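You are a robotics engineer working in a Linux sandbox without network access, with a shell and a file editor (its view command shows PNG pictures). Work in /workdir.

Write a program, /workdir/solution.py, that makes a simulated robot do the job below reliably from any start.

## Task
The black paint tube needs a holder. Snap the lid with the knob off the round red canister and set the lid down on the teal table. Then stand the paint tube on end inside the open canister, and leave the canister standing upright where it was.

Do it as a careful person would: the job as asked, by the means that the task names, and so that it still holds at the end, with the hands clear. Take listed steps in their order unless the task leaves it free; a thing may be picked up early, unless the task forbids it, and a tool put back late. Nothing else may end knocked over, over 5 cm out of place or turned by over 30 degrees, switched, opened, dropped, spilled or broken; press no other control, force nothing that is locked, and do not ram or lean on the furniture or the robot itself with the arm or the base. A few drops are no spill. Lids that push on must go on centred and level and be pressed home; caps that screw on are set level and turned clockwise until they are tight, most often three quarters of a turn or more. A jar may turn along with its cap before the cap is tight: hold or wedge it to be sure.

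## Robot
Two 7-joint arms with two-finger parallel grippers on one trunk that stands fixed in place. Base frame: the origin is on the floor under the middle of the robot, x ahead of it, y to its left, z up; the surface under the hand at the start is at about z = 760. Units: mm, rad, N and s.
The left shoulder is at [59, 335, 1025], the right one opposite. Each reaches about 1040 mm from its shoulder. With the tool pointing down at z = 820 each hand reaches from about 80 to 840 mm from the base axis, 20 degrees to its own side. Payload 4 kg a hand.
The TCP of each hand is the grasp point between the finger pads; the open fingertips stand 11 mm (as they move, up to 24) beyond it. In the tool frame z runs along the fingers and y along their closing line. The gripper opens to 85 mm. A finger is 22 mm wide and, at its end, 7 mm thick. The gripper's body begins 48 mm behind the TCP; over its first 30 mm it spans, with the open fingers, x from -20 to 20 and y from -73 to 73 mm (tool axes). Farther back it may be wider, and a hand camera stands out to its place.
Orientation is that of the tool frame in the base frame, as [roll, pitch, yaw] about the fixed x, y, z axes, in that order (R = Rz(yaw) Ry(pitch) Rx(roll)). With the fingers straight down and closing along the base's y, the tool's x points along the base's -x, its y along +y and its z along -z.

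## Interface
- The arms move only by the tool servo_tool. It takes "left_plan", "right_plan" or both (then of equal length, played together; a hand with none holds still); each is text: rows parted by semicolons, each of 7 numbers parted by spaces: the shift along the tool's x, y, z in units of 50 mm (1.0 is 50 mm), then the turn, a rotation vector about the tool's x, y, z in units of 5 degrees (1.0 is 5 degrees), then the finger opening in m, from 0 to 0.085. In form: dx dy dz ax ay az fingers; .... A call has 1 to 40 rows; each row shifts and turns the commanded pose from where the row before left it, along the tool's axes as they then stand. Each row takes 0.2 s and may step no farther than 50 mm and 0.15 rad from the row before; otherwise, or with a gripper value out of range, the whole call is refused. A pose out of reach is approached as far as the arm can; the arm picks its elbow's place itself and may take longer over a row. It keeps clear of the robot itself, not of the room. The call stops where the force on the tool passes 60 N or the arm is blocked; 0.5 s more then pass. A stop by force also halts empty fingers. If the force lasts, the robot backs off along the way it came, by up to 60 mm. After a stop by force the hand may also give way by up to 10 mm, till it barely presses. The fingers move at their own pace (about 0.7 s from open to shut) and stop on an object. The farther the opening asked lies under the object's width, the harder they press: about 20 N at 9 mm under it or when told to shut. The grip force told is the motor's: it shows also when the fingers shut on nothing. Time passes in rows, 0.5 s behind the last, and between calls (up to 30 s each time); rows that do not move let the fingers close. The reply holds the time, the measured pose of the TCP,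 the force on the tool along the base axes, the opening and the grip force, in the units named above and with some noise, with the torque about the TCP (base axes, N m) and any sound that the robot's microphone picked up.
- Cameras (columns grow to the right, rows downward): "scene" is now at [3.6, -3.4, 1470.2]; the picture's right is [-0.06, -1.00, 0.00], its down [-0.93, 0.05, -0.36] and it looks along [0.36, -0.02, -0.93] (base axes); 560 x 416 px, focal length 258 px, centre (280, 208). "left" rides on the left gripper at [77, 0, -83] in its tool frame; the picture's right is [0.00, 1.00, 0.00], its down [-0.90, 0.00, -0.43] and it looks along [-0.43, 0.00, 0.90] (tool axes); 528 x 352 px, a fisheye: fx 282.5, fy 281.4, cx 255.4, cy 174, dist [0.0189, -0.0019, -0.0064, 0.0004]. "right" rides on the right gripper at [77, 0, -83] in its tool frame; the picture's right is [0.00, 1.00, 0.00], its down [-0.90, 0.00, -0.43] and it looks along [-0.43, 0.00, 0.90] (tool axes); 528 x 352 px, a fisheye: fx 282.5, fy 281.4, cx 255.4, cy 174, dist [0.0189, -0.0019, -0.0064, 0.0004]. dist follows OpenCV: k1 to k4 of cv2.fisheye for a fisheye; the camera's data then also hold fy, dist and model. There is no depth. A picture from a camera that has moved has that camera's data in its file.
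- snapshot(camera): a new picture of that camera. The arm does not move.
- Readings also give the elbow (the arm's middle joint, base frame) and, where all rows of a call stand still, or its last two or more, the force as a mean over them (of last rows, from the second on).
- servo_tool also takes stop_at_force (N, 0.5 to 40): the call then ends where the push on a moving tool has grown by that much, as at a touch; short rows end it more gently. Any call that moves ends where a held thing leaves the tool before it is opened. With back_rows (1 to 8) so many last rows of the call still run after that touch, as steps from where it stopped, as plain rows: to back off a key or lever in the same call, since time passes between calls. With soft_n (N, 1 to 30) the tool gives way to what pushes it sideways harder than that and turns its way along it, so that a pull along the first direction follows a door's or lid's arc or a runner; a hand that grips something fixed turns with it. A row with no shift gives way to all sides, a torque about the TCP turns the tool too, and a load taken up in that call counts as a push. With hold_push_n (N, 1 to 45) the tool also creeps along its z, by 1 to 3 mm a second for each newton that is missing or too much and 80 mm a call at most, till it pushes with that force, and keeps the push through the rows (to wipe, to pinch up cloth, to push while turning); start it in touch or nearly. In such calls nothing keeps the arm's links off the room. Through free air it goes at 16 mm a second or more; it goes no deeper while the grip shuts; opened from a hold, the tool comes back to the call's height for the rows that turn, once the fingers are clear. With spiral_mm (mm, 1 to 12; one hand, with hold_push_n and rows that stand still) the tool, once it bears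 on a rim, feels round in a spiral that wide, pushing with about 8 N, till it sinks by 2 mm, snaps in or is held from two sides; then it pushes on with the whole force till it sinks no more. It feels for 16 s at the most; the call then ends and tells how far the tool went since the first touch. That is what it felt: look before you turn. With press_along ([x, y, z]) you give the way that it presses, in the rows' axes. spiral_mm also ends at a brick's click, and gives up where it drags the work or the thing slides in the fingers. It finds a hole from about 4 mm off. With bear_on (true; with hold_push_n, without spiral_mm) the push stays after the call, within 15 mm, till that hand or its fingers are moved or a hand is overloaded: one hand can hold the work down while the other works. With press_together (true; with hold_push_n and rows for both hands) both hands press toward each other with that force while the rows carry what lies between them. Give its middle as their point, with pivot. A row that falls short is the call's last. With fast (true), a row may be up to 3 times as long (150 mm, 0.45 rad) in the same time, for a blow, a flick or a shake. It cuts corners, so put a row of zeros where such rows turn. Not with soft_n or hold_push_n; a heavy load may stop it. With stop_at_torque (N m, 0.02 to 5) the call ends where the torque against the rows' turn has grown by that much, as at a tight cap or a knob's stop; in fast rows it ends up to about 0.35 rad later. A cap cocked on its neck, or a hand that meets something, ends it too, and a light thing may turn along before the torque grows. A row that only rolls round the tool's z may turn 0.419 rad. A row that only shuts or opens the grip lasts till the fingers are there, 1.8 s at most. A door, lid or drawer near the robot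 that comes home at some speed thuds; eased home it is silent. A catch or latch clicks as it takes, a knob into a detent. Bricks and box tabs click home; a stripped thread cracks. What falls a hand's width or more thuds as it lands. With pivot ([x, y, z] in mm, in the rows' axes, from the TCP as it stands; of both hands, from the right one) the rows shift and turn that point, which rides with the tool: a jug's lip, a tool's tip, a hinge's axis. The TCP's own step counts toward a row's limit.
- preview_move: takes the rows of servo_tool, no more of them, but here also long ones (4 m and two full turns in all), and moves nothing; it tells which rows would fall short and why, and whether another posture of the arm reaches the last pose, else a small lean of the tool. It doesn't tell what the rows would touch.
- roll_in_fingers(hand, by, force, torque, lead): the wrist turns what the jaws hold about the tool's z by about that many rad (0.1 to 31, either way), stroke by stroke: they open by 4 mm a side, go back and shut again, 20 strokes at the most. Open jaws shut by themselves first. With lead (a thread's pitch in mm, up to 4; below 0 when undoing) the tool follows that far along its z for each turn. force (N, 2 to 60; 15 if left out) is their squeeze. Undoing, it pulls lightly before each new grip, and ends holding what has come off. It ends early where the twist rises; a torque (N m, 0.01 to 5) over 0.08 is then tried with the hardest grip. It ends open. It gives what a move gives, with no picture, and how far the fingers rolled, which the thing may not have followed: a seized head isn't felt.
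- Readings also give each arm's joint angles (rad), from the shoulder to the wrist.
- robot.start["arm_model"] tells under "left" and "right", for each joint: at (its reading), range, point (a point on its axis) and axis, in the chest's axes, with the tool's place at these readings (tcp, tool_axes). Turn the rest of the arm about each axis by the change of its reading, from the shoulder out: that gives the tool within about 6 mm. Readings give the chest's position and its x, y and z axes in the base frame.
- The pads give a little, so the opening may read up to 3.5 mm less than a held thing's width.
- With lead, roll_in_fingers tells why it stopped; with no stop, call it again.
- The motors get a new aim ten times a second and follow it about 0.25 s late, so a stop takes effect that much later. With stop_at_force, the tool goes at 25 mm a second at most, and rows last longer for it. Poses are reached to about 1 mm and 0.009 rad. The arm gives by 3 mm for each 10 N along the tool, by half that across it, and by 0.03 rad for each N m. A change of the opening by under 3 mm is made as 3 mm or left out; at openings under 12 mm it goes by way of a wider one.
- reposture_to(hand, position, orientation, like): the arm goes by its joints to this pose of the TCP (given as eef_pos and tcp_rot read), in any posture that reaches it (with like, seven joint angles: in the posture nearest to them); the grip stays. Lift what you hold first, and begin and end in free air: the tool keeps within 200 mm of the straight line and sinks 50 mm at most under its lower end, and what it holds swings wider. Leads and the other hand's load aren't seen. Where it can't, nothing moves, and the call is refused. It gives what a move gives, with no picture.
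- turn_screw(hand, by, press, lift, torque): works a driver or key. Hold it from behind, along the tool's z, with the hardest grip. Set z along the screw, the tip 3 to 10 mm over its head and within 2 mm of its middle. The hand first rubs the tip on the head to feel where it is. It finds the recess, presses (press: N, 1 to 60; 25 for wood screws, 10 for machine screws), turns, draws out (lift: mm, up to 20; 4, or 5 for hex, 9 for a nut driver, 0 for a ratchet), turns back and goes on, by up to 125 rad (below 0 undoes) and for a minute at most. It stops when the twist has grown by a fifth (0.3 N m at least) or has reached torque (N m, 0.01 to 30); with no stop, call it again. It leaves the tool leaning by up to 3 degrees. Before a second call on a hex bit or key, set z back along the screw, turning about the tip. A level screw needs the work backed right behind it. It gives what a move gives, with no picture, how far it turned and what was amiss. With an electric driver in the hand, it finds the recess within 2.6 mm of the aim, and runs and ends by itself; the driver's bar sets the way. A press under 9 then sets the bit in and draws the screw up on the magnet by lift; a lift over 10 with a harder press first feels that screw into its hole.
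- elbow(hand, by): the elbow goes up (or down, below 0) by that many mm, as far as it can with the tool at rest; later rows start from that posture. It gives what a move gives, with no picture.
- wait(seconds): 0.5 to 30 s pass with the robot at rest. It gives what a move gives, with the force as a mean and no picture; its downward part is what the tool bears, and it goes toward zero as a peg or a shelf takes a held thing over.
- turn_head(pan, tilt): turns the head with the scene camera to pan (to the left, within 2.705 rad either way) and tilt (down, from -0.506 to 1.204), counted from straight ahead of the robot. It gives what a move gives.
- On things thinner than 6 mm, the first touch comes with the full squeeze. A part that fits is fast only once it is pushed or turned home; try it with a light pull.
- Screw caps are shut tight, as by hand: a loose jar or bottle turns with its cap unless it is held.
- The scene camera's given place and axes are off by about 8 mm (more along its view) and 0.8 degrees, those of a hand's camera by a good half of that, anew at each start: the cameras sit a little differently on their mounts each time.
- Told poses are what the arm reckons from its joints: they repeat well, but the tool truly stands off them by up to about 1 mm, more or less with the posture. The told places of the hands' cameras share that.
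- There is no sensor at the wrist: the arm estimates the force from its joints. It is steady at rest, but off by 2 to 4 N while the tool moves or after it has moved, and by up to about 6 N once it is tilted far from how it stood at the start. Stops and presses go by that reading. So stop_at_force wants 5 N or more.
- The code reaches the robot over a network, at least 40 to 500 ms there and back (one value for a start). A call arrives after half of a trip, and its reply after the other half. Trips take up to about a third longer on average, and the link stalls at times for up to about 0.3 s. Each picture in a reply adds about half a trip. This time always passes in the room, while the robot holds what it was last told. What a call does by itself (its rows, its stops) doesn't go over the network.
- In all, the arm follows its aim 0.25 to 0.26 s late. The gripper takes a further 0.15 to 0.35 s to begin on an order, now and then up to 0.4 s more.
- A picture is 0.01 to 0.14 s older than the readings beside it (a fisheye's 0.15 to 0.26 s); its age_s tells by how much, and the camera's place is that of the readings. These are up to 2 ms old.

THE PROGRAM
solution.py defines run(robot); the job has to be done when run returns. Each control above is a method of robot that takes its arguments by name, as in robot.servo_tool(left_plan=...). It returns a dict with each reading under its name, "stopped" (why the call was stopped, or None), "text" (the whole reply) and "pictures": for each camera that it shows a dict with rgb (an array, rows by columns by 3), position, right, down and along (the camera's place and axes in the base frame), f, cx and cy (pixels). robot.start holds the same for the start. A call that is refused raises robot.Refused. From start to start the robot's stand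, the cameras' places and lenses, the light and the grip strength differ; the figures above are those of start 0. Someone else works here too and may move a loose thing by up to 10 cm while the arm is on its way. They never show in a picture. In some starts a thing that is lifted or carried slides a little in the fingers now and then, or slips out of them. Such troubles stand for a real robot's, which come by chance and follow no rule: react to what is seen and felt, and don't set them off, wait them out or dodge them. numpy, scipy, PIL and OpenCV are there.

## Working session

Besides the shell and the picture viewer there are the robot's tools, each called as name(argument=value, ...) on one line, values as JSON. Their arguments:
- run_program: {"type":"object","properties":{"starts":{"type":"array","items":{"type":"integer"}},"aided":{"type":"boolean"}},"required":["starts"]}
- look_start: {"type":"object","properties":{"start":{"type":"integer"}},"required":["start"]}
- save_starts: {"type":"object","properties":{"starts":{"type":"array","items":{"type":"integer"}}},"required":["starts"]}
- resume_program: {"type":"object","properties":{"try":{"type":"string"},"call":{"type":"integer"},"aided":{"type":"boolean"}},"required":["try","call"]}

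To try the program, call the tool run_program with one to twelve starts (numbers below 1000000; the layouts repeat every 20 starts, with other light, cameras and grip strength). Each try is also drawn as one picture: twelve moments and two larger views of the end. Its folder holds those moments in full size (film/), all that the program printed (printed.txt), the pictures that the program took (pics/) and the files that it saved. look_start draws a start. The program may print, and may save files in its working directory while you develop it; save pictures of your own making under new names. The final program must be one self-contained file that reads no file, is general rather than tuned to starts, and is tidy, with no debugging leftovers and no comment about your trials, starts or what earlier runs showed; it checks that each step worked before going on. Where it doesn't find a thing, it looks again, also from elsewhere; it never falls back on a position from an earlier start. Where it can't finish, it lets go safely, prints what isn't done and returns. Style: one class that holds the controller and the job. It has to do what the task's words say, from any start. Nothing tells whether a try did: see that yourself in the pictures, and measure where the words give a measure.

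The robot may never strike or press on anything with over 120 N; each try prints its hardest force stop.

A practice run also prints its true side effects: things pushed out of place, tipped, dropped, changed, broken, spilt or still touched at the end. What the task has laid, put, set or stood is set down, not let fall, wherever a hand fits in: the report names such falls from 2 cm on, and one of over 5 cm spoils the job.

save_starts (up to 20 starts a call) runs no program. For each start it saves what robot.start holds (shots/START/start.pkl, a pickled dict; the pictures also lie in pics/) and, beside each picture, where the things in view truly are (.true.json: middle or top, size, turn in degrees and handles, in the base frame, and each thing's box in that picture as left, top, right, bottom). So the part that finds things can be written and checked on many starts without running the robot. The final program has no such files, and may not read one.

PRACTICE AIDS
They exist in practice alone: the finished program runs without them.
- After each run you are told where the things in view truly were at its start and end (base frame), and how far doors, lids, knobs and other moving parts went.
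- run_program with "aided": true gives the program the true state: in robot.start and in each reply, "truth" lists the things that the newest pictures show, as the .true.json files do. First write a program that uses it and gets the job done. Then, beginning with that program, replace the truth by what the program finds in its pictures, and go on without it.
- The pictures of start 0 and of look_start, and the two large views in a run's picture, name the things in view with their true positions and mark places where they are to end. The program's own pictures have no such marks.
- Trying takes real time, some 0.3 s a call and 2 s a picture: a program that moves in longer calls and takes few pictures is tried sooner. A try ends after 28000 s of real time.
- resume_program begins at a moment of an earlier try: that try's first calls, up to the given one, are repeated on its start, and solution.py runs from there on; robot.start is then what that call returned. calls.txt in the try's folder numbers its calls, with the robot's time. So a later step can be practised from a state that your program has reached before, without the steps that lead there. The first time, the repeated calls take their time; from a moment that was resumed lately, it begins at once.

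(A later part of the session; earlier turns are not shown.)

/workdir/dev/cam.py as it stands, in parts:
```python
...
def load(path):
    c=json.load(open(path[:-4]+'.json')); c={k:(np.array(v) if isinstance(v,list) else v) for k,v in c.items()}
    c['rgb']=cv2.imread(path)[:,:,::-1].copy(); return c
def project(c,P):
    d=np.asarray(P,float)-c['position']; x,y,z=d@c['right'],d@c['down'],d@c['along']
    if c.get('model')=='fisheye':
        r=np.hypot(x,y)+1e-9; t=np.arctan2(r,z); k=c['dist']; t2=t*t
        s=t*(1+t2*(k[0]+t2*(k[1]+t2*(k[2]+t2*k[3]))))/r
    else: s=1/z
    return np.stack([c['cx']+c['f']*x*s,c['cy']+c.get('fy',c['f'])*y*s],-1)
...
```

View /workdir/v/a.png

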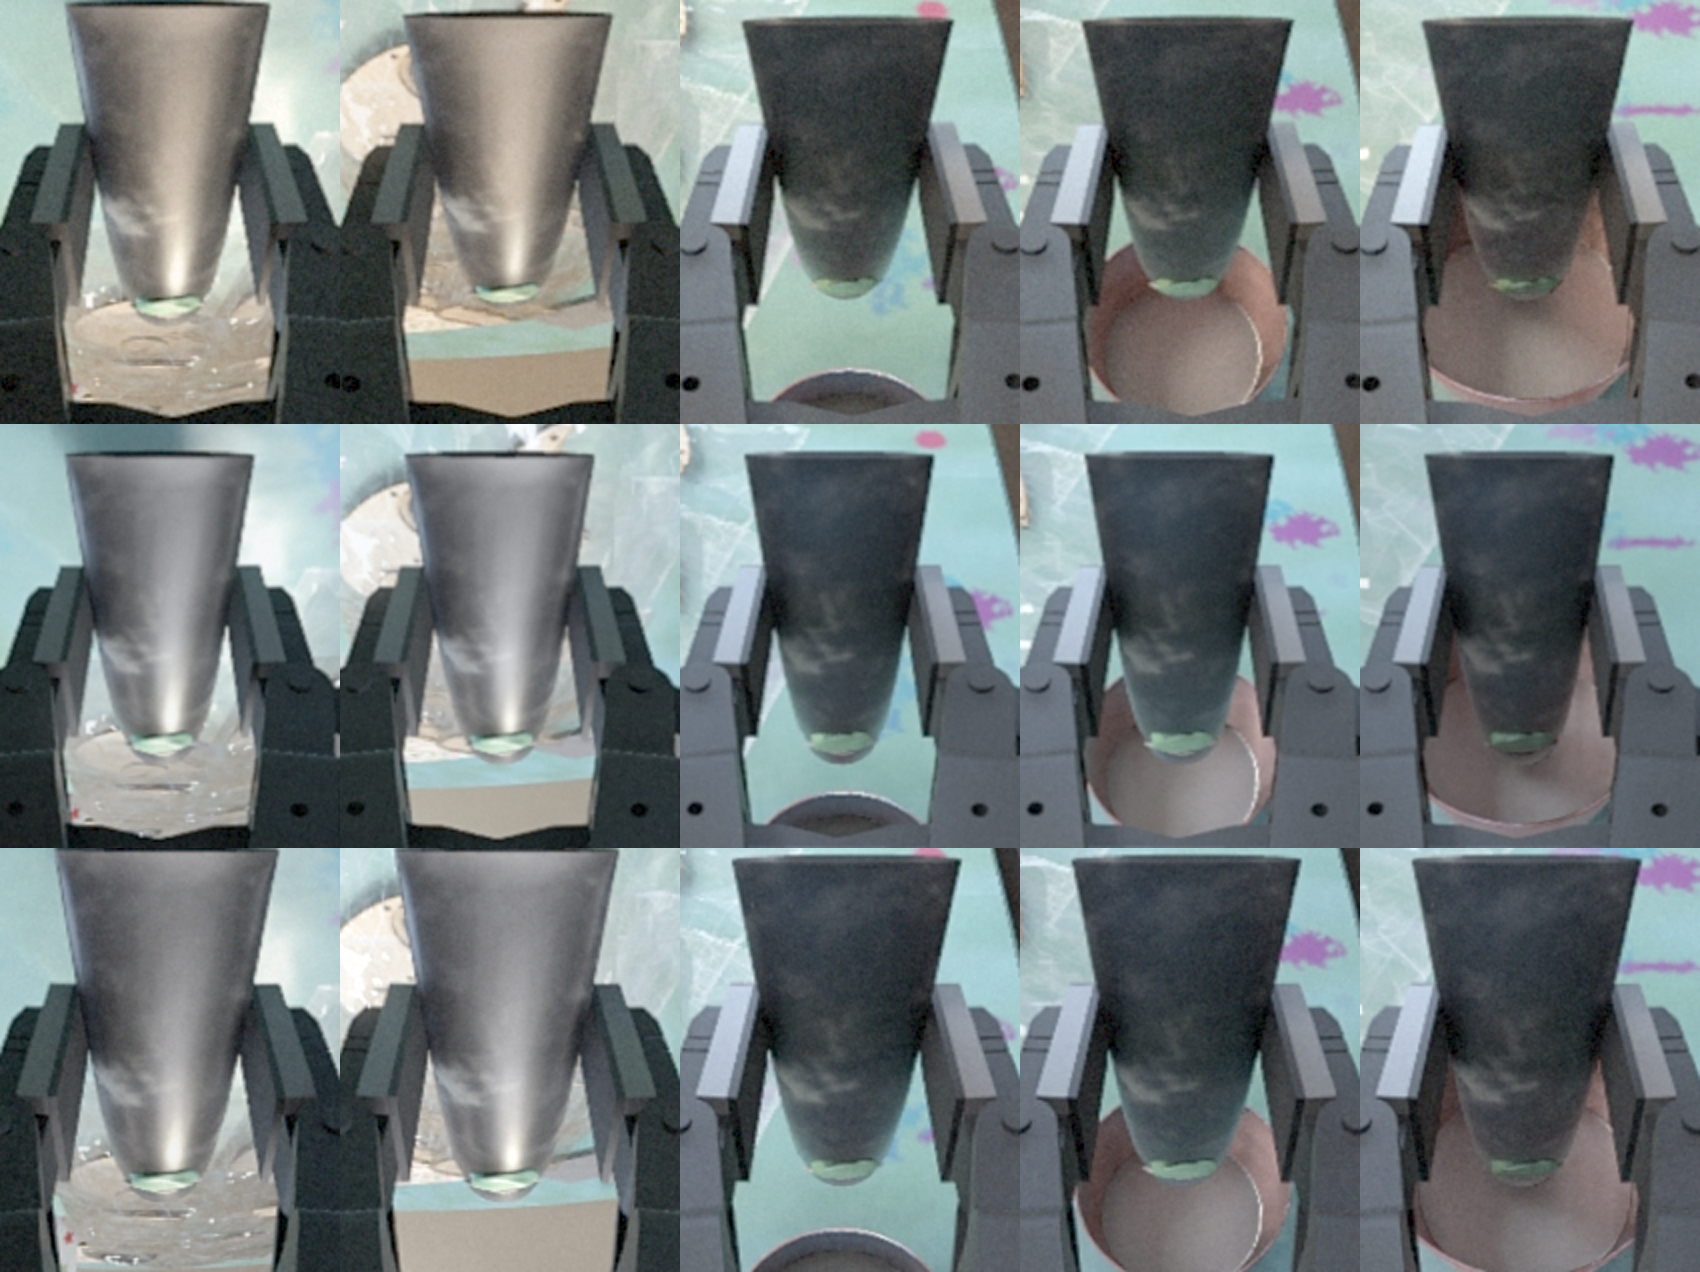

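```bash
cd /workdir; cat > /tmp/a.py <<'EOF'
import sys; sys.path.insert(0,'dev')
from cam import *
import pickle
from scipy.spatial.transform import Rotation as Rot
ims=[]
for s in (0,6,12):
    d=pickle.load(open(f'shots/{s}/start.pkl','rb')); c=d['pictures']['left']
    p=np.array(d['left_eef_pos']); R=Rot.from_euler('xyz',d['left_tcp_rot']).as_matrix()
    print(R.T@(c['position']-p), R.T@c['along'], c['f'],c['cx'],c['cy'])
    im=cv2.resize((255*(c['rgb'][200:352,60:460,::-1]/255.)**0.5).astype(np.uint8),None,fx=3,fy=3,interpolation=cv2.INTER_CUBIC)
    g=42.6
    for sg in(1,-1):
        V=np.array([[x,sg*y,z] for x in(-11,11) for y in(g,g+7) for z in(11,-26)])
        uv=(project(c,V@R.T+p)-[60,200]+0.5)*3-0.5
        for i in range(8):
            for j in range(i):
                if bin(i^j).count('1')==1: cv2.line(im,tuple(map(int,uv[i])),tuple(map(int,uv[j])),(0,255,255),1)
    ims.append(im)
cv2.imwrite('v/a.png',np.vstack(ims))
for s in range(20,40,3):
    d=pickle.load(open(f'shots/{s}/start.pkl','rb')); c=d['pictures']['left']
    p=np.array(d['left_eef_pos']); R=Rot.from_euler('xyz',d['left_tcp_rot']).as_matrix()
    print(R.T@(c['position']-p), R.T@c['along'], c['f'],c['cx'],c['cy'],c['rgb'].shape,c.get('model'),d['pictures']['scene']['f'],d['pictures']['scene'].get('dist'))
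EOF
python3 /tmp/a.py
```

```text
[ 76.59878799   0.77239108 -83.70047246] [-4.28499297e-01 -2.46989023e-04  9.03500305e-01] 282.5 255.4 174.0
[ 76.89910614  -0.75625643 -83.99890208] [-4.29702959e-01 -7.74667458e-05  9.03001269e-01] 282.5 255.4 174.0
[ 76.83350671  -0.72033012 -83.55413437] [-0.42939609  0.00177659  0.9030614 ] 282.5 255.4 174.0
[ 7.57999039e+01 -1.32191723e-02 -8.41000856e+01] [-0.43020105  0.00175253  0.90269835] 282.5 255.4 174.0 (352, 528, 3) fisheye 229.3 None
[ 76.13123589   0.85567545 -83.85208848] [-0.43039499 -0.00105604  0.90266224] 282.5 255.4 174.0 (352, 528, 3) fisheye 221.5 None
[ 76.06671623   0.21103083 -83.34812624] [-4.32104344e-01 -8.76584549e-05  9.01837706e-01] 282.5 255.4 174.0 (352, 528, 3) fisheye 245.3 None
[ 77.10040132   0.60452327 -84.00037302] [-0.43069933  0.00179013  0.9024991 ] 282.5 255.4 174.0 (352, 528, 3) fisheye 227.6 None
[ 75.69986817   0.1950809  -84.00013037] [-4.30900221e-01  7.79436020e-04  9.02399697e-01] 282.5 255.4 174.0 (352, 528, 3) fisheye 268.9 None
[ 76.49844656   0.56550796 -83.40100643] [-0.43200036  0.00101639  0.90189953] 282.5 255.4 174.0 (352, 528, 3) fisheye 275.4 None
[ 7.74332243e+01 -4.31760961e-02 -8.36552085e+01] [-4.31199927e-01  4.73381851e-04  9.02266102e-01] 282.5 255.4 174.0 (352, 528, 3) fisheye 259.8 None
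```

View /workdir/v/a.png

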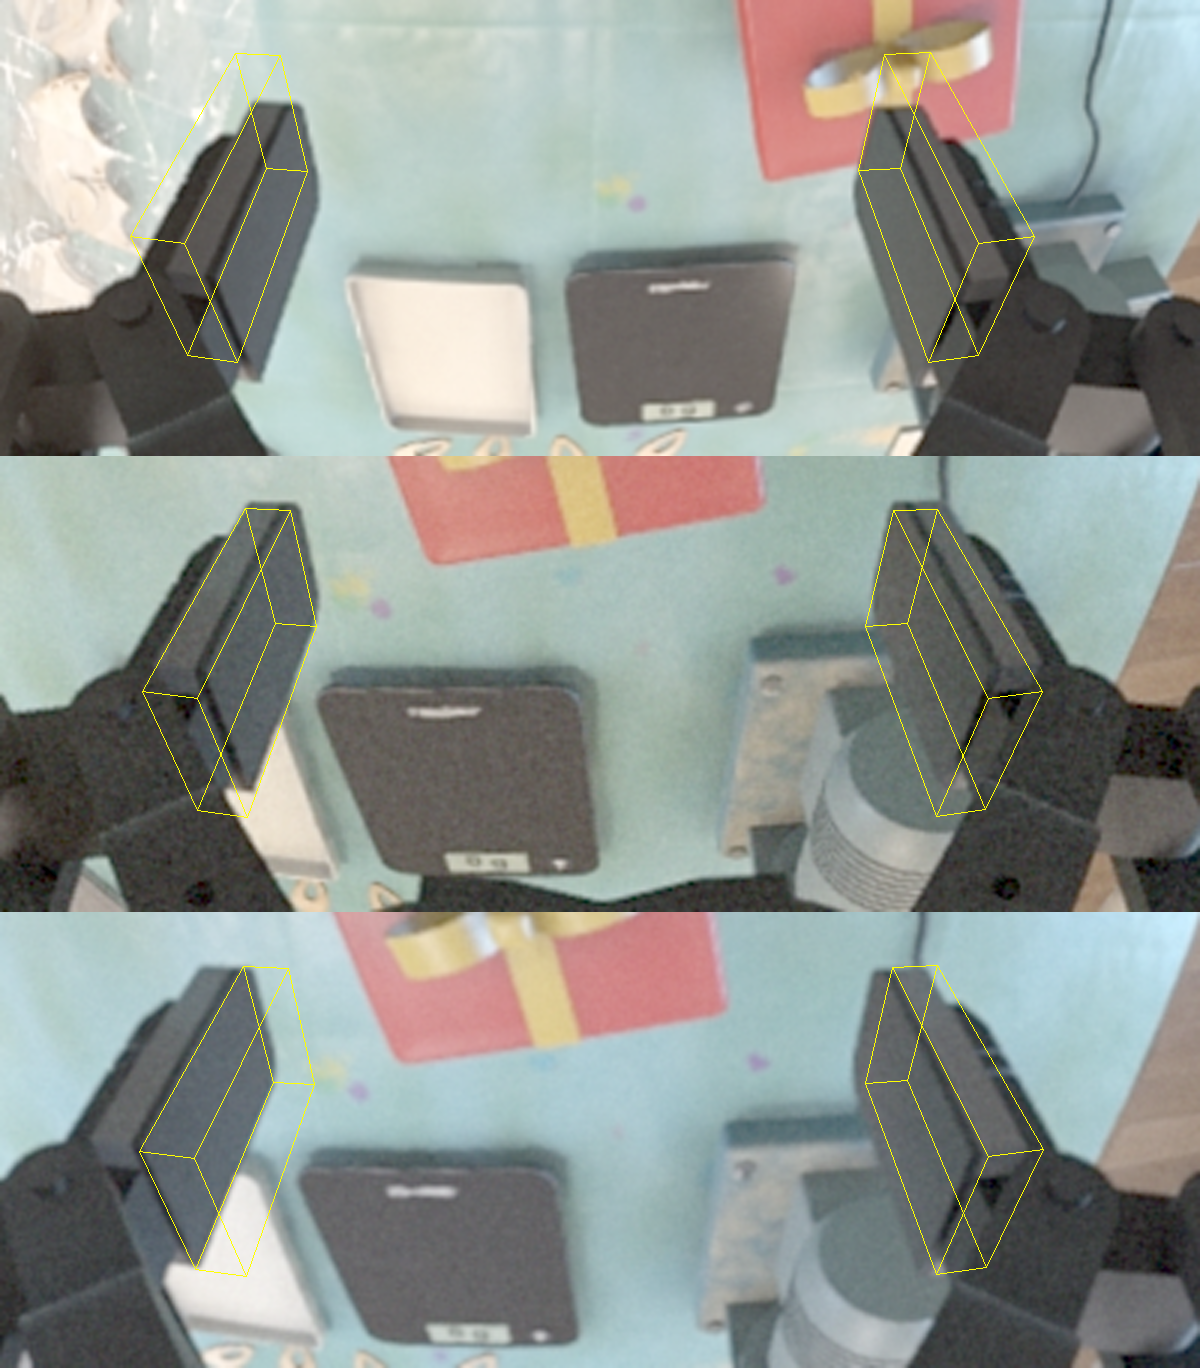

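```bash
cd /workdir && ls && ls dev runs shots/0 shots/0/pics && cat dev/base.py && cat dev/e5.py && cat dev/cam.py
```

```text
dev
pics
runs
shots
solution.py
start0
v
dev:
base.py
cam.py
e1.py
e2.py
e3.py
e4.py
e5.py
e6.py
kin.py
mont.py

runs:
002_start0
003_start0
004_start0
005_start1
005_start2
005_start3
006_start0
007_start1
007_start2
007_start3
007_start4
007_start5
007_start6
009_start3
010_start3
011_start10
011_start11
011_start12
011_start5
011_start6
011_start7
011_start8
011_start9

shots/0:
pics
start.pkl

shots/0/pics:
000_left.json
000_left.png
000_left.true.json
000_right.json
000_right.png
000_right.true.json
000_scene.json
000_scene.png
000_scene.true.json
import numpy as np, cv2, pickle, time
from scipy.spatial.transform import Rotation as Rot
np.set_printoptions(precision=2, suppress=True, linewidth=160)
def unit(v):
    v=np.asarray(v,float); return v/np.linalg.norm(v)
def frame(z, x):
    z=unit(z); x=np.asarray(x,float); x=unit(x-z*(x@z)); return np.column_stack([x,np.cross(z,x),z])
def aim(heading, dip, cam_up=True):
    h=np.radians(heading); d=np.radians(dip)
    f=np.array([np.cos(h),np.sin(h),0]); u=np.array([0,0,1.])
    z=f*np.cos(d)-u*np.sin(d); x=f*np.sin(d)+u*np.cos(d)
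    return frame(z, x if cam_up else -x)
class B:
    def __init__(s, robot):
        s.r=robot; s.st=robot.start; s.n=0
        s.gap={h:min(0.085,s.st[h+'_finger_gap']/1000) for h in('left','right')}
    def pose(s,h):
        return np.array(s.st[h+'_eef_pos']), Rot.from_euler('xyz',s.st[h+'_tcp_rot']).as_matrix()
    def rows(s,h,p1,R1=None,gap=None,step=45,turn=0.14,n=None,start=None):
        p0,R0=start or s.pose(h)
        if R1 is None: R1=R0
        if gap is not None: s.gap[h]=gap/1000
        w=Rot.from_matrix(R0.T@R1).as_rotvec(); d=np.asarray(p1,float)-p0
        n=n or max(1,int(np.ceil(max(np.linalg.norm(d)/step,np.linalg.norm(w)/turn))))
        out=[]
        for i in range(n):
            R=R0@Rot.from_rotvec(w*i/n).as_matrix()
            out.append([*(R.T@d/n/50),*(np.degrees(w)/n/5),s.gap[h]])
        return out
    def txt(s,rows): return '; '.join(' '.join(f'{v:.5f}' for v in r) for r in rows)
    def move(s,h,p1,R1=None,gap=None,step=45,turn=0.14,**kw):
        rows=s.rows(h,p1,R1,gap,step,turn)
        for i in range(0,len(rows),40):
            s.st=s.r.servo_tool(**{h+'_plan':s.txt(rows[i:i+40])},**kw)
            if s.st['stopped']: break
        s.rep(h,p1,R1)
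    def grip(s,h,gap):
        s.gap[h]=gap/1000
        s.st=s.r.servo_tool(**{h+'_plan':s.txt([[0]*6+[s.gap[h]]]+[[0]*6+[s.gap[h]]]*2)})
        s.rep(h)
    def rep(s,h,p1=None,R1=None):
        p,R=s.pose(h)
        e='' if p1 is None else f'err {p-np.array(p1)}'
        if R1 is not None: e+=f' rot {np.degrees(Rot.from_matrix(R@R1.T).as_rotvec())}'
        print(f"t={s.st['clock']:.1f}",h,p,e,'F',s.st[h+'_force'],'M',s.st[h+'_moment'],'gap',s.st[h+'_finger_gap'],s.st[h+'_grip_force'],'q',s.st[h+'_joint angles'],'stop',s.st['stopped'],list(s.st.get('pictures',{})))
    def repo(s,h,p,R,like=None):
        kw={} if like is None else {'like':list(like)}
        s.st=s.r.reposture_to(hand=h,position=list(map(float,p)),orientation=Rot.from_matrix(R).as_euler('xyz').tolist(),**kw)
        s.rep(h,p,R)
    def snap(s,c,name=None):
        r=s.r.snapshot(camera=c); s.n+=1
        pickle.dump(r,open(f'{name or s.n}.pkl','wb'))
        if 'clock' in r: s.st=r
        return r
    def truth(s,name):
        for t in s.st.get('truth',[]):
            if t['name']==name: return t
class A(B):
    def log(s,*a):
        print(*a,file=s.f,flush=True)
    def rep(s,h,p1=None,R1=None):
        p,R=s.pose(h)
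        ex=[l[:150] for l in s.st['text'].split('\n') if not l.startswith(('left_','right_','chest','head','clock','left joints','right joints'))]
        s.log(f"t={s.st['clock']:.1f}",h,p,'gap',s.st[h+'_finger_gap'],s.st[h+'_grip_force'],'q',np.array(s.st[h+'_joint angles']),'elb',np.round(s.st[h+'_elbow']),ex or '')
    def show(s,c='left'):
        s.snap(c)
        for t in s.st['truth']:
            if t['name'] in('canister','lid','paint tube','stapler','gift box'):
                v=np.array(t['centre']+[t['tilt'],t['yaw']]); o=s.known.get(t['name'])
                if o is None or np.abs(o-v).max()>0.5:
                    s.log('     ',t['name'],v); s.known[t['name']]=v
    def at(s,n): return s.known[n][:3].copy()
def run(robot):
    b=A(robot); b.known={}; b.f=open('log.txt','w')
    K=frame([0,0,-1],[-1,0,0])
    b.move('right',[400,-330,1130])
    b.show('scene')
    b.repo('left',[400,130,1080],K,like=[-0.25,0.4,-1.05,1.5,0.35,1.45,2.3]); b.show()
    for z in (1000,930):
        c=b.at('lid'); b.move('left',[c[0],c[1],z],K,gap=85); b.show()
    c=b.at('lid')
    b.move('left',[c[0],c[1],878],K,gap=50); b.show()
    b.grip('left',0)
    b.move('left',[c[0],c[1],905],K,step=8); b.show()
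    s=c+[150,50,0]
    b.move('left',[s[0],s[1],905],K,step=25); b.show()
    b.move('left',[s[0],s[1],825],K,step=25)
    b.move('left',[s[0],s[1],806],K,step=3,stop_at_force=6)
    b.grip('left',40)
    b.move('left',[s[0],s[1],950],K); b.show()
    phi=65
    def plan():
        t=b.at('paint tube'); h=b.known['paint tube'][4]-180
        h=(h+180)%360-180
        cap=np.array([np.cos(np.radians(h)),np.sin(np.radians(h)),0])
        P=aim(h,phi,cam_up=False)
        g=t+cap*(69.5-97); g[2]=776
        return g-P[:,2]*12.5,P
    tcp,P=plan()
    b.move('left',tcp+[50,0,150],K,gap=85); b.show()
    tcp,P=plan()
    b.move('left',tcp+[0,0,70],P); b.show()
    tcp,P=plan()
    b.move('left',tcp+[0,0,10],P,gap=60)
    b.move('left',tcp,P,stop_at_force=8); b.show()
    b.grip('left',0)
    b.move('left',tcp+[0,0,30],P,step=10); b.show()
    b.move('left',tcp+[60,60,180],P,step=25); b.show()
    Q=aim(-90,90-phi); c=b.at('canister')
    top=np.array([c[0],c[1],764+97])-Q[:,2]*12.5
    b.move('left',top+[0,-60,110],Q,turn=0.1); b.show()
    c=b.at('canister'); top=np.array([c[0],c[1],764+97])-Q[:,2]*12.5
    b.move('left',top+[0,0,100],Q); b.show()
    b.move('right',[c[0]-110,c[1]-130,1020],aim(45,70,False)); b.show('right')
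    b.move('left',top+[0,0,20],Q); b.show(); b.show('right')
    b.move('left',top+[0,0,-8],Q,step=2,stop_at_force=5); b.show()
    b.grip('left',60)
    p,R=b.pose('left')
    b.move('left',p-Q[:,2]*80,Q); b.show(); b.show('right')
import numpy as np, cv2, json
def load(path):
    c=json.load(open(path[:-4]+'.json')); c={k:(np.array(v) if isinstance(v,list) else v) for k,v in c.items()}
    c['rgb']=cv2.imread(path)[:,:,::-1].copy(); return c
def project(c,P):
    d=np.asarray(P,float)-c['position']; x,y,z=d@c['right'],d@c['down'],d@c['along']
    if c.get('model')=='fisheye':
        r=np.hypot(x,y)+1e-9; t=np.arctan2(r,z); k=c['dist']; t2=t*t
        s=t*(1+t2*(k[0]+t2*(k[1]+t2*(k[2]+t2*k[3]))))/r
    else: s=1/z
    return np.stack([c['cx']+c['f']*x*s,c['cy']+c.get('fy',c['f'])*y*s],-1)
def ray(c,uv):
    uv=np.asarray(uv,float); x=(uv[...,0]-c['cx'])/c['f']; y=(uv[...,1]-c['cy'])/c.get('fy',c['f'])
    if c.get('model')=='fisheye':
        rd=np.hypot(x,y)+1e-9; t=rd.copy(); k=c['dist']
        for _ in range(8):
            t2=t*t; t=rd/(1+t2*(k[0]+t2*(k[1]+t2*(k[2]+t2*k[3]))))
        x,y,z=x/rd*np.sin(t),y/rd*np.sin(t),np.cos(t)
    else: z=np.ones_like(x)
    d=x[...,None]*c['right']+y[...,None]*c['down']+z[...,None]*c['along']
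    return d/np.linalg.norm(d,axis=-1,keepdims=True)
def plane(c,o,u,v,ur,vr,res):
    U,V=np.meshgrid(np.arange(*ur,res),np.arange(*vr,res))
    P=np.asarray(o,float)+U[...,None]*np.asarray(u,float)+V[...,None]*np.asarray(v,float)
    m=project(c,P).astype(np.float32)
    return cv2.remap(c['rgb'],m[...,0],m[...,1],cv2.INTER_CUBIC)
def grid(im,ur,vr,res,step=10):
    im=np.ascontiguousarray(im[:,:,::-1]); o=im.copy()
    for u in range(int(np.ceil(ur[0]/step))*step,ur[1],step):
        x=int((u-ur[0])/res); cv2.line(o,(x,0),(x,9999),(255,255,255),1); cv2.putText(im,str(u),(x,10),0,0.35,(0,255,255))
    for v in range(int(np.ceil(vr[0]/step))*step,vr[1],step):
        y=int((v-vr[0])/res); cv2.line(o,(0,y),(9999,y),(255,255,255),1); cv2.putText(im,str(v),(0,y),0,0.35,(0,255,255))
    return cv2.addWeighted(im,0.75,o,0.25,0)
```

```bash
cd /workdir && cat dev/kin.py dev/mont.py; ls runs/011_start5 runs/011_start5/pics; cat runs/011_start5/log.txt; cat runs/011_start5/calls.txt | cut -c1-150; nproc; free -g
```

```text
import numpy as np, pickle
from scipy.spatial.transform import Rotation as Rot
from scipy.optimize import least_squares
D=pickle.load(open('/workdir/shots/0/start.pkl','rb'))
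def fk(h,q,full=False):
    m=D['arm_model'][h]; R=np.eye(3); t=np.zeros(3); pts=[]
    for a,p,ax,qi in zip(m['at'],m['point'],m['axis'],q):
        p=np.array(p); ax=np.array(ax); ax=ax/np.linalg.norm(ax)
        pts.append(R@p+t+[0,0,1024.8])
        Ri=Rot.from_rotvec(ax*(qi-a)).as_matrix()
        t=t+R@(p-Ri@p); R=R@Ri
    P=R@np.array(m['tcp'])+t+[0,0,1024.8]; A=R@np.array(m['tool_axes']).T
    return (P,A,pts) if full else (P,A)
def ik(h,p,R,q0,w=0.5):
    m=D['arm_model'][h]; lo,hi=np.array(m['range']).T
    q0=np.clip(q0,lo+1e-3,hi-1e-3)
    def f(q):
        P,A=fk(h,q); return np.r_[P-p,300*Rot.from_matrix(A@R.T).as_rotvec(),w*(q-q0)]
    r=least_squares(f,q0,bounds=(lo,hi)); return r.x,np.linalg.norm(r.fun[:6])
import sys,cv2,numpy as np
out=sys.argv[1]; cols=int(sys.argv[2]); sc=float(sys.argv[3])
ims=[cv2.imread(f) for f in sys.argv[4:]]
H=max(i.shape[0] for i in ims); W=max(i.shape[1] for i in ims)
L=[]
for f,i in zip(sys.argv[4:],ims):
    c=np.zeros((H,W,3),np.uint8); c[:i.shape[0],:i.shape[1]]=i
    c=cv2.resize(c,None,fx=sc,fy=sc,interpolation=cv2.INTER_CUBIC if sc>1 else cv2.INTER_AREA)
    cv2.putText(c,'/'.join(f.split('/')[1::2]),(3,14),0,0.45,(0,255,255),1); L.append(c)
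while len(L)%cols: L.append(L[0]*0)
cv2.imwrite(out,np.vstack([np.hstack(L[i:i+cols]) for i in range(0,len(L),cols)]))
runs/011_start5:
1.pkl
10.pkl
11.pkl
12.pkl
13.pkl
14.pkl
15.pkl
16.pkl
17.pkl
18.pkl
19.pkl
2.pkl
20.pkl
21.pkl
3.pkl
4.pkl
5.pkl
6.pkl
7.pkl
8.pkl
9.pkl
calls.txt
film
film.png
log.txt
pics
printed.txt
solution.py

runs/011_start5/pics:
000_left.json
000_left.png
000_right.json
000_right.png
000_scene.json
000_scene.png
002_scene.json
002_scene.png
005_left.json
005_left.png
007_left.json
007_left.png
009_left.json
009_left.png
011_left.json
011_left.png
015_left.json
015_left.png
017_left.json
017_left.png
024_left.json
024_left.png
026_left.json
026_left.png
028_left.json
028_left.png
032_left.json
032_left.png
035_left.json
035_left.png
038_left.json
038_left.png
041_left.json
041_left.png
043_left.json
043_left.png
045_right.json
045_right.png
048_left.json
048_left.png
049_right.json
049_right.png
051_left.json
051_left.png
055_left.json
055_left.png
056_right.json
056_right.png
t=1.8 right [ 399.  -330.7 1130.3] gap 85.1 0.1 q [-0.68  0.1  -0.75  1.51  0.07  1.55  3.07] elb [  85. -359. 1444.] 
      canister [420. 110. 800.   0.  90.]
      paint tube [ 379. -140.  775.    1.  160.]
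      lid [420. 110. 848.   0.  90.]
      stapler [420. 330. 776.   0. 110.]
      gift box [620. 350. 808.   0. 102.]
t=9.4 left [ 400.4  130.2 1079.9] gap 85.1 0.1 q [-0.22  0.36 -1.06  1.5   0.32  1.46  2.29] elb [ 197.  369. 1421.] 
t=10.7 left [419.1 108.9 999.8] gap 85.1 0.1 q [-0.1   0.49 -0.99  1.61  0.41  1.28  2.19] elb [ 252.  359. 1398.] 
t=12.1 left [420.2 110.9 930.1] gap 85.1 0.1 q [-0.07  0.56 -0.92  1.75  0.51  1.09  2.12] elb [ 280.  352. 1383.] 
t=13.4 left [420.6 109.7 878.1] gap 50.5 0.0 q [-0.02  0.64 -0.86  1.82  0.58  0.95  2.05] elb [ 306.  344. 1366.] 
t=16.0 left [420.2 109.6 878.4] gap 20.5 29.6 q [-0.02  0.64 -0.86  1.82  0.58  0.95  2.05] elb [ 306.  343. 1366.] 
t=17.5 left [419.8 109.8 905.6] gap 20.5 29.7 q [-0.05  0.6  -0.9   1.79  0.54  1.02  2.09] elb [ 292.  350. 1375.] ['heard: pop']
      lid [420. 110. 875.   0.  90.]
t=19.8 left [569.6 161.5 904.1] gap 20.5 29.7 q [-0.11  0.81 -0.83  1.37  0.61  1.22  2.37] elb [ 359.  371. 1318.] 
      lid [570. 161. 874.   0.  90.]
t=21.5 left [570.4 159.8 825.5] gap 20.5 29.8 q [-0.08  0.91 -0.76  1.45  0.68  1.06  2.31] elb [ 388.  364. 1287.] 
t=23.7 left [570.1 159.4 812.3] gap 20.5 30.5 q [-0.09  0.93 -0.76  1.46  0.69  1.03  2.31] elb [ 393.  366. 1280.] ["stopped in row 7 (left hand): the force on the tool changed by as much as was asked; the commanded pose now lies on the row's line, as far along as th"]
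t=25.4 left [570.1 159.5 812.3] gap 39.9 0.0 q [-0.09  0.93 -0.76  1.46  0.69  1.03  2.31] elb [ 393.  366. 1280.] 
t=26.9 left [569.3 160.9 950.2] gap 39.9 0.0 q [-0.11  0.76 -0.85  1.29  0.56  1.32  2.41] elb [ 345.  370. 1332.] 
      lid [570. 159. 782.   0.  90.]
t=29.3 left [ 398.9 -129.3  935.4] gap 85.1 0.0 q [ 0.58  0.83 -0.78  1.16  0.56  1.35  1.84] elb [ 322.  167. 1311.] 
t=31.0 left [ 348.  -128.5  857.1] gap 85.1 0.1 q [ 0.81  0.68 -0.57  1.8   1.11  0.77  1.42] elb [ 245.  145. 1354.] 
t=32.3 left [ 347.4 -127.8  796.9] gap 60.4 0.0 q [ 0.88  0.78 -0.47  1.84  1.27  0.68  1.24] elb [ 253.  107. 1325.] 
t=33.5 left [ 347.9 -128.9  787.6] gap 60.4 0.1 q [ 0.89  0.8  -0.45  1.85  1.3   0.66  1.2 ] elb [ 253.  101. 1321.] 
t=35.6 left [ 348.1 -129.1  787.7] gap 35.6 29.5 q [ 0.89  0.8  -0.45  1.85  1.3   0.66  1.2 ] elb [ 253.  101. 1321.] 
t=36.8 left [ 348.9 -128.8  818.1] gap 35.6 29.5 q [ 0.85  0.74 -0.5   1.83  1.21  0.7   1.3 ] elb [ 250.  120. 1336.] 
      paint tube [ 380. -140.  806.    1.  161.]
t=39.1 left [407.2 -69.5 966.9] gap 35.6 29.6 q [ 0.5   0.48 -0.73  1.74  0.84  0.87  1.86] elb [ 231.  246. 1400.] 
      paint tube [439. -81. 954.   1. 161.]
t=44.8 left [420.   61.3 977.2] gap 35.6 29.7 q [-0.81  1.   -1.26  2.1  -0.48  0.43  1.88] elb [ 296.  589. 1258.] 
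      paint tube [419.  48. 944.  89. -67.]
t=46.1 left [419.6 121.8 965.8] gap 35.6 29.6 q [-0.94  1.   -1.2   2.09 -0.44  0.58  1.94] elb [ 258.  619. 1258.] 
      paint tube [419. 109. 933.  90. -29.]
t=49.6 right [ 309.2  -20.5 1019.2] gap 85.1 0.1 q [-0.33  0.25 -1.47  1.97  0.48  0.86  2.57] elb [ 151. -372. 1434.] 
      paint tube [419. 108. 933.  90. -32.]
t=51.1 left [420.4 121.3 886.2] gap 35.6 30.0 q [-0.89  1.18 -1.09  2.11 -0.35  0.44  2.04] elb [ 298.  636. 1189.] 
      paint tube [420. 108. 853.  89. -54.]
t=54.8 left [419.7 121.5 866.5] gap 35.6 29.4 q [-0.88  1.24 -1.07  2.11 -0.33  0.42  2.07] elb [ 306.  641. 1167.] ["stopped in row 13 (left hand): the force on the tool changed by as much as was asked; the commanded pose now lies on the row's line, as far along as t"]
      paint tube [419. 109. 834.  89. -63.]
t=56.9 left [419.8 121.6 866.6] gap 60.4 0.1 q [-0.88  1.23 -1.06  2.1  -0.33  0.43  2.06] elb [ 306.  639. 1169.] 
t=57.9 left [420.2 194.4 900.3] gap 60.4 0.1 q [-1.06  1.13 -1.07  2.05 -0.28  0.67  2.04] elb [ 239.  664. 1208.] 
      paint tube [ 418.  110.  833.   90. -103.]
1 1.8 s servo_tool
2 2.0 s snapshot
3 9.4 s reposture_to
4 9.6 s snapshot
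5 10.7 s servo_tool
6 10.8 s snapshot
7 12.1 s servo_tool
8 12.3 s snapshot
9 13.4 s servo_tool
10 13.6 s snapshot
11 16.0 s servo_tool
12 17.5 s servo_tool
13 17.6 s snapshot
14 19.8 s servo_tool
15 19.9 s snapshot
16 21.5 s servo_tool
17 23.7 s servo_tool
18 25.4 s servo_tool
19 26.9 s servo_tool
20 27.0 s snapshot
21 29.3 s servo_tool
22 29.5 s snapshot
23 31.0 s servo_tool
24 31.2 s snapshot
25 32.3 s servo_tool
26 33.5 s servo_tool
27 33.6 s snapshot
28 35.6 s servo_tool
29 36.8 s servo_tool
30 37.0 s snapshot
31 39.1 s servo_tool
32 39.3 s snapshot
33 44.8 s servo_tool
34 45.0 s snapshot
35 46.1 s servo_tool
36 46.3 s snapshot
37 49.6 s servo_tool
38 49.8 s snapshot
39 51.1 s servo_tool
40 51.3 s snapshot
41 51.5 s snapshot
42 54.8 s servo_tool
43 54.9 s snapshot
44 56.9 s servo_tool
45 57.9 s servo_tool
46 58.1 s snapshot
47 58.3 s snapshot
2
               total        used        free      shared  buff/cache   available
Mem:               3           0           3           0           0           3
Swap:              0           0           0
```

```bash
cd /workdir && python3 dev/mont.py v/m.png 4 0.8 runs/011_start5/pics/0{02_scene,05_left,07_left,09_left,11_left,15_left,17_left,24_left,26_left,28_left,32_left,35_left,38_left,41_left,43_left,48_left,51_left,55_left,45_right,56_right}.png; cat runs/011_start5/pics/005_left.json; cat shots/0/pics/000_left.true.json | head -c 2500
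```

```text
{"position": [323.6, 130.6, 1163.0], "right": [0.0034, 1.0, 0.0003], "down": [0.8999, -0.0032, 0.436], "along": [0.4359, -0.0013, -0.8999], "f": 282.5, "cx": 255.4, "cy": 174.0, "fy": 281.4, "dist": [0.0189, -0.0019, -0.0064, 0.0004], "model": "fisheye", "age_s": 0.172}{"time_s": 0.0, "things": [{"name": "canister", "centre": [370.0, 60.0, 800.0], "size": [86.0, 86.0, 80.0], "yaw": 90.0, "tilt": 0, "foot_top_z": [760.0, 840.0], "box": [199, 35, 222, 84]}, {"name": "paint tube", "centre": [329.0, -190.0, 775.0], "size": [139.0, 37.0, 32.0], "yaw": 160.0, "tilt": 1, "foot_top_z": [758.0, 793.0], "box": [33, 10, 72, 100]}, {"name": "oval tin", "top": [370.0, 60.0, 764.0], "size": [60.0, 60.0], "yaw": 90.0}, {"name": "craft kit in cellophane", "centre": [554.0, -258.0, 768.0], "size": [168.0, 270.0, 15.0], "yaw": 68.0, "tilt": 0, "foot_top_z": [760.0, 775.0], "box": [20, 89, 93, 235]}, {"name": "lid", "centre": [370.0, 60.0, 848.0], "size": [91.0, 91.0, 44.0], "yaw": 90.0, "tilt": 0, "foot_top_z": [826.0, 870.0], "handles": [[370.0, 60.0, 865.0]], "box": [140, 29, 219, 106]}, {"name": "craft kit in cellophane", "centre": [535.0, -131.0, 765.0], "size": [168.0, 290.0, 10.0], "yaw": 66.0, "tilt": 0, "foot_top_z": [760.0, 770.0], "box": [59, 65, 162, 242]}, {"name": "box lid", "centre": [570.0, 300.0, 857.0], "size": [139.0, 139.0, 52.0], "yaw": 102.0, "tilt": 0, "foot_top_z": [831.0, 883.0], "box": [301, 158, 403, 261]}, {"name": "stapler arm", "centre": [369.0, 281.0, 801.0], "handles": [[384.0, 243.0, 816.0]], "moves": "turns", "axis": [0.94, 0.34, 0.0], "pivot": [350.0, 336.0, 784.0], "now": -0.0, "shut_open": [0.0, 9.0], "box": [299, 38, 400, 99]}, {"name": "paper gift bag", "centre": [558.0, -556.0, 874.0], "corners": [[520.0, -492.0, 760.0], [520.0, -620.0,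 760.0], [606.0, -622.0, 1003.0], [586.0, -492.0, 760.0]], "top_z": 1003.0, "box": [-68, 158, -7, 228]}, {"name": "paper gift bag", "centre": [462.0, -564.0, 874.0], "corners": [[426.0, -496.0, 760.0], [426.0, -624.0, 760.0], [504.0, -630.0, 1003.0], [492.0, -496.0, 760.0]], "top_z": 1003.0, "box": [-68, 119, -19, 169]}, {"name": "craft kit in cellophane", "centre": [677.0, -320.0, 773.0], "size": [168.0, 320.0, 26.0], "yaw": 75.0, "tilt": 0, "foot_top_z": [760.0, 786.0], "box": [11, 149, 82, 279]}, {"name": "gift box", "centre": [570.0, 300.0, 808.0], "size": [131.0, 131.0, 97.0], "yaw": 102.0, "tilt": 0, "foot_top_z": [760.0, 857.0], "box": [298, 144, 387, 228]}, {"name": "craft kit in cellophane", "centre": [691.0, -177.0, 771.0], "size": [168.0, 330.0, 21.0], "yaw": 66.0, "tilt": 0, "foot_top_z": [760.0, 781.0], "box": [59, 152, 155, 292]}, {"name": "stapler", "centre": [370.0, 280.0, 776.0], "size": [150.0, 38.0, 32.0], "yaw": 110.0, "tilt": 0, "foot_top_z": [760.
```

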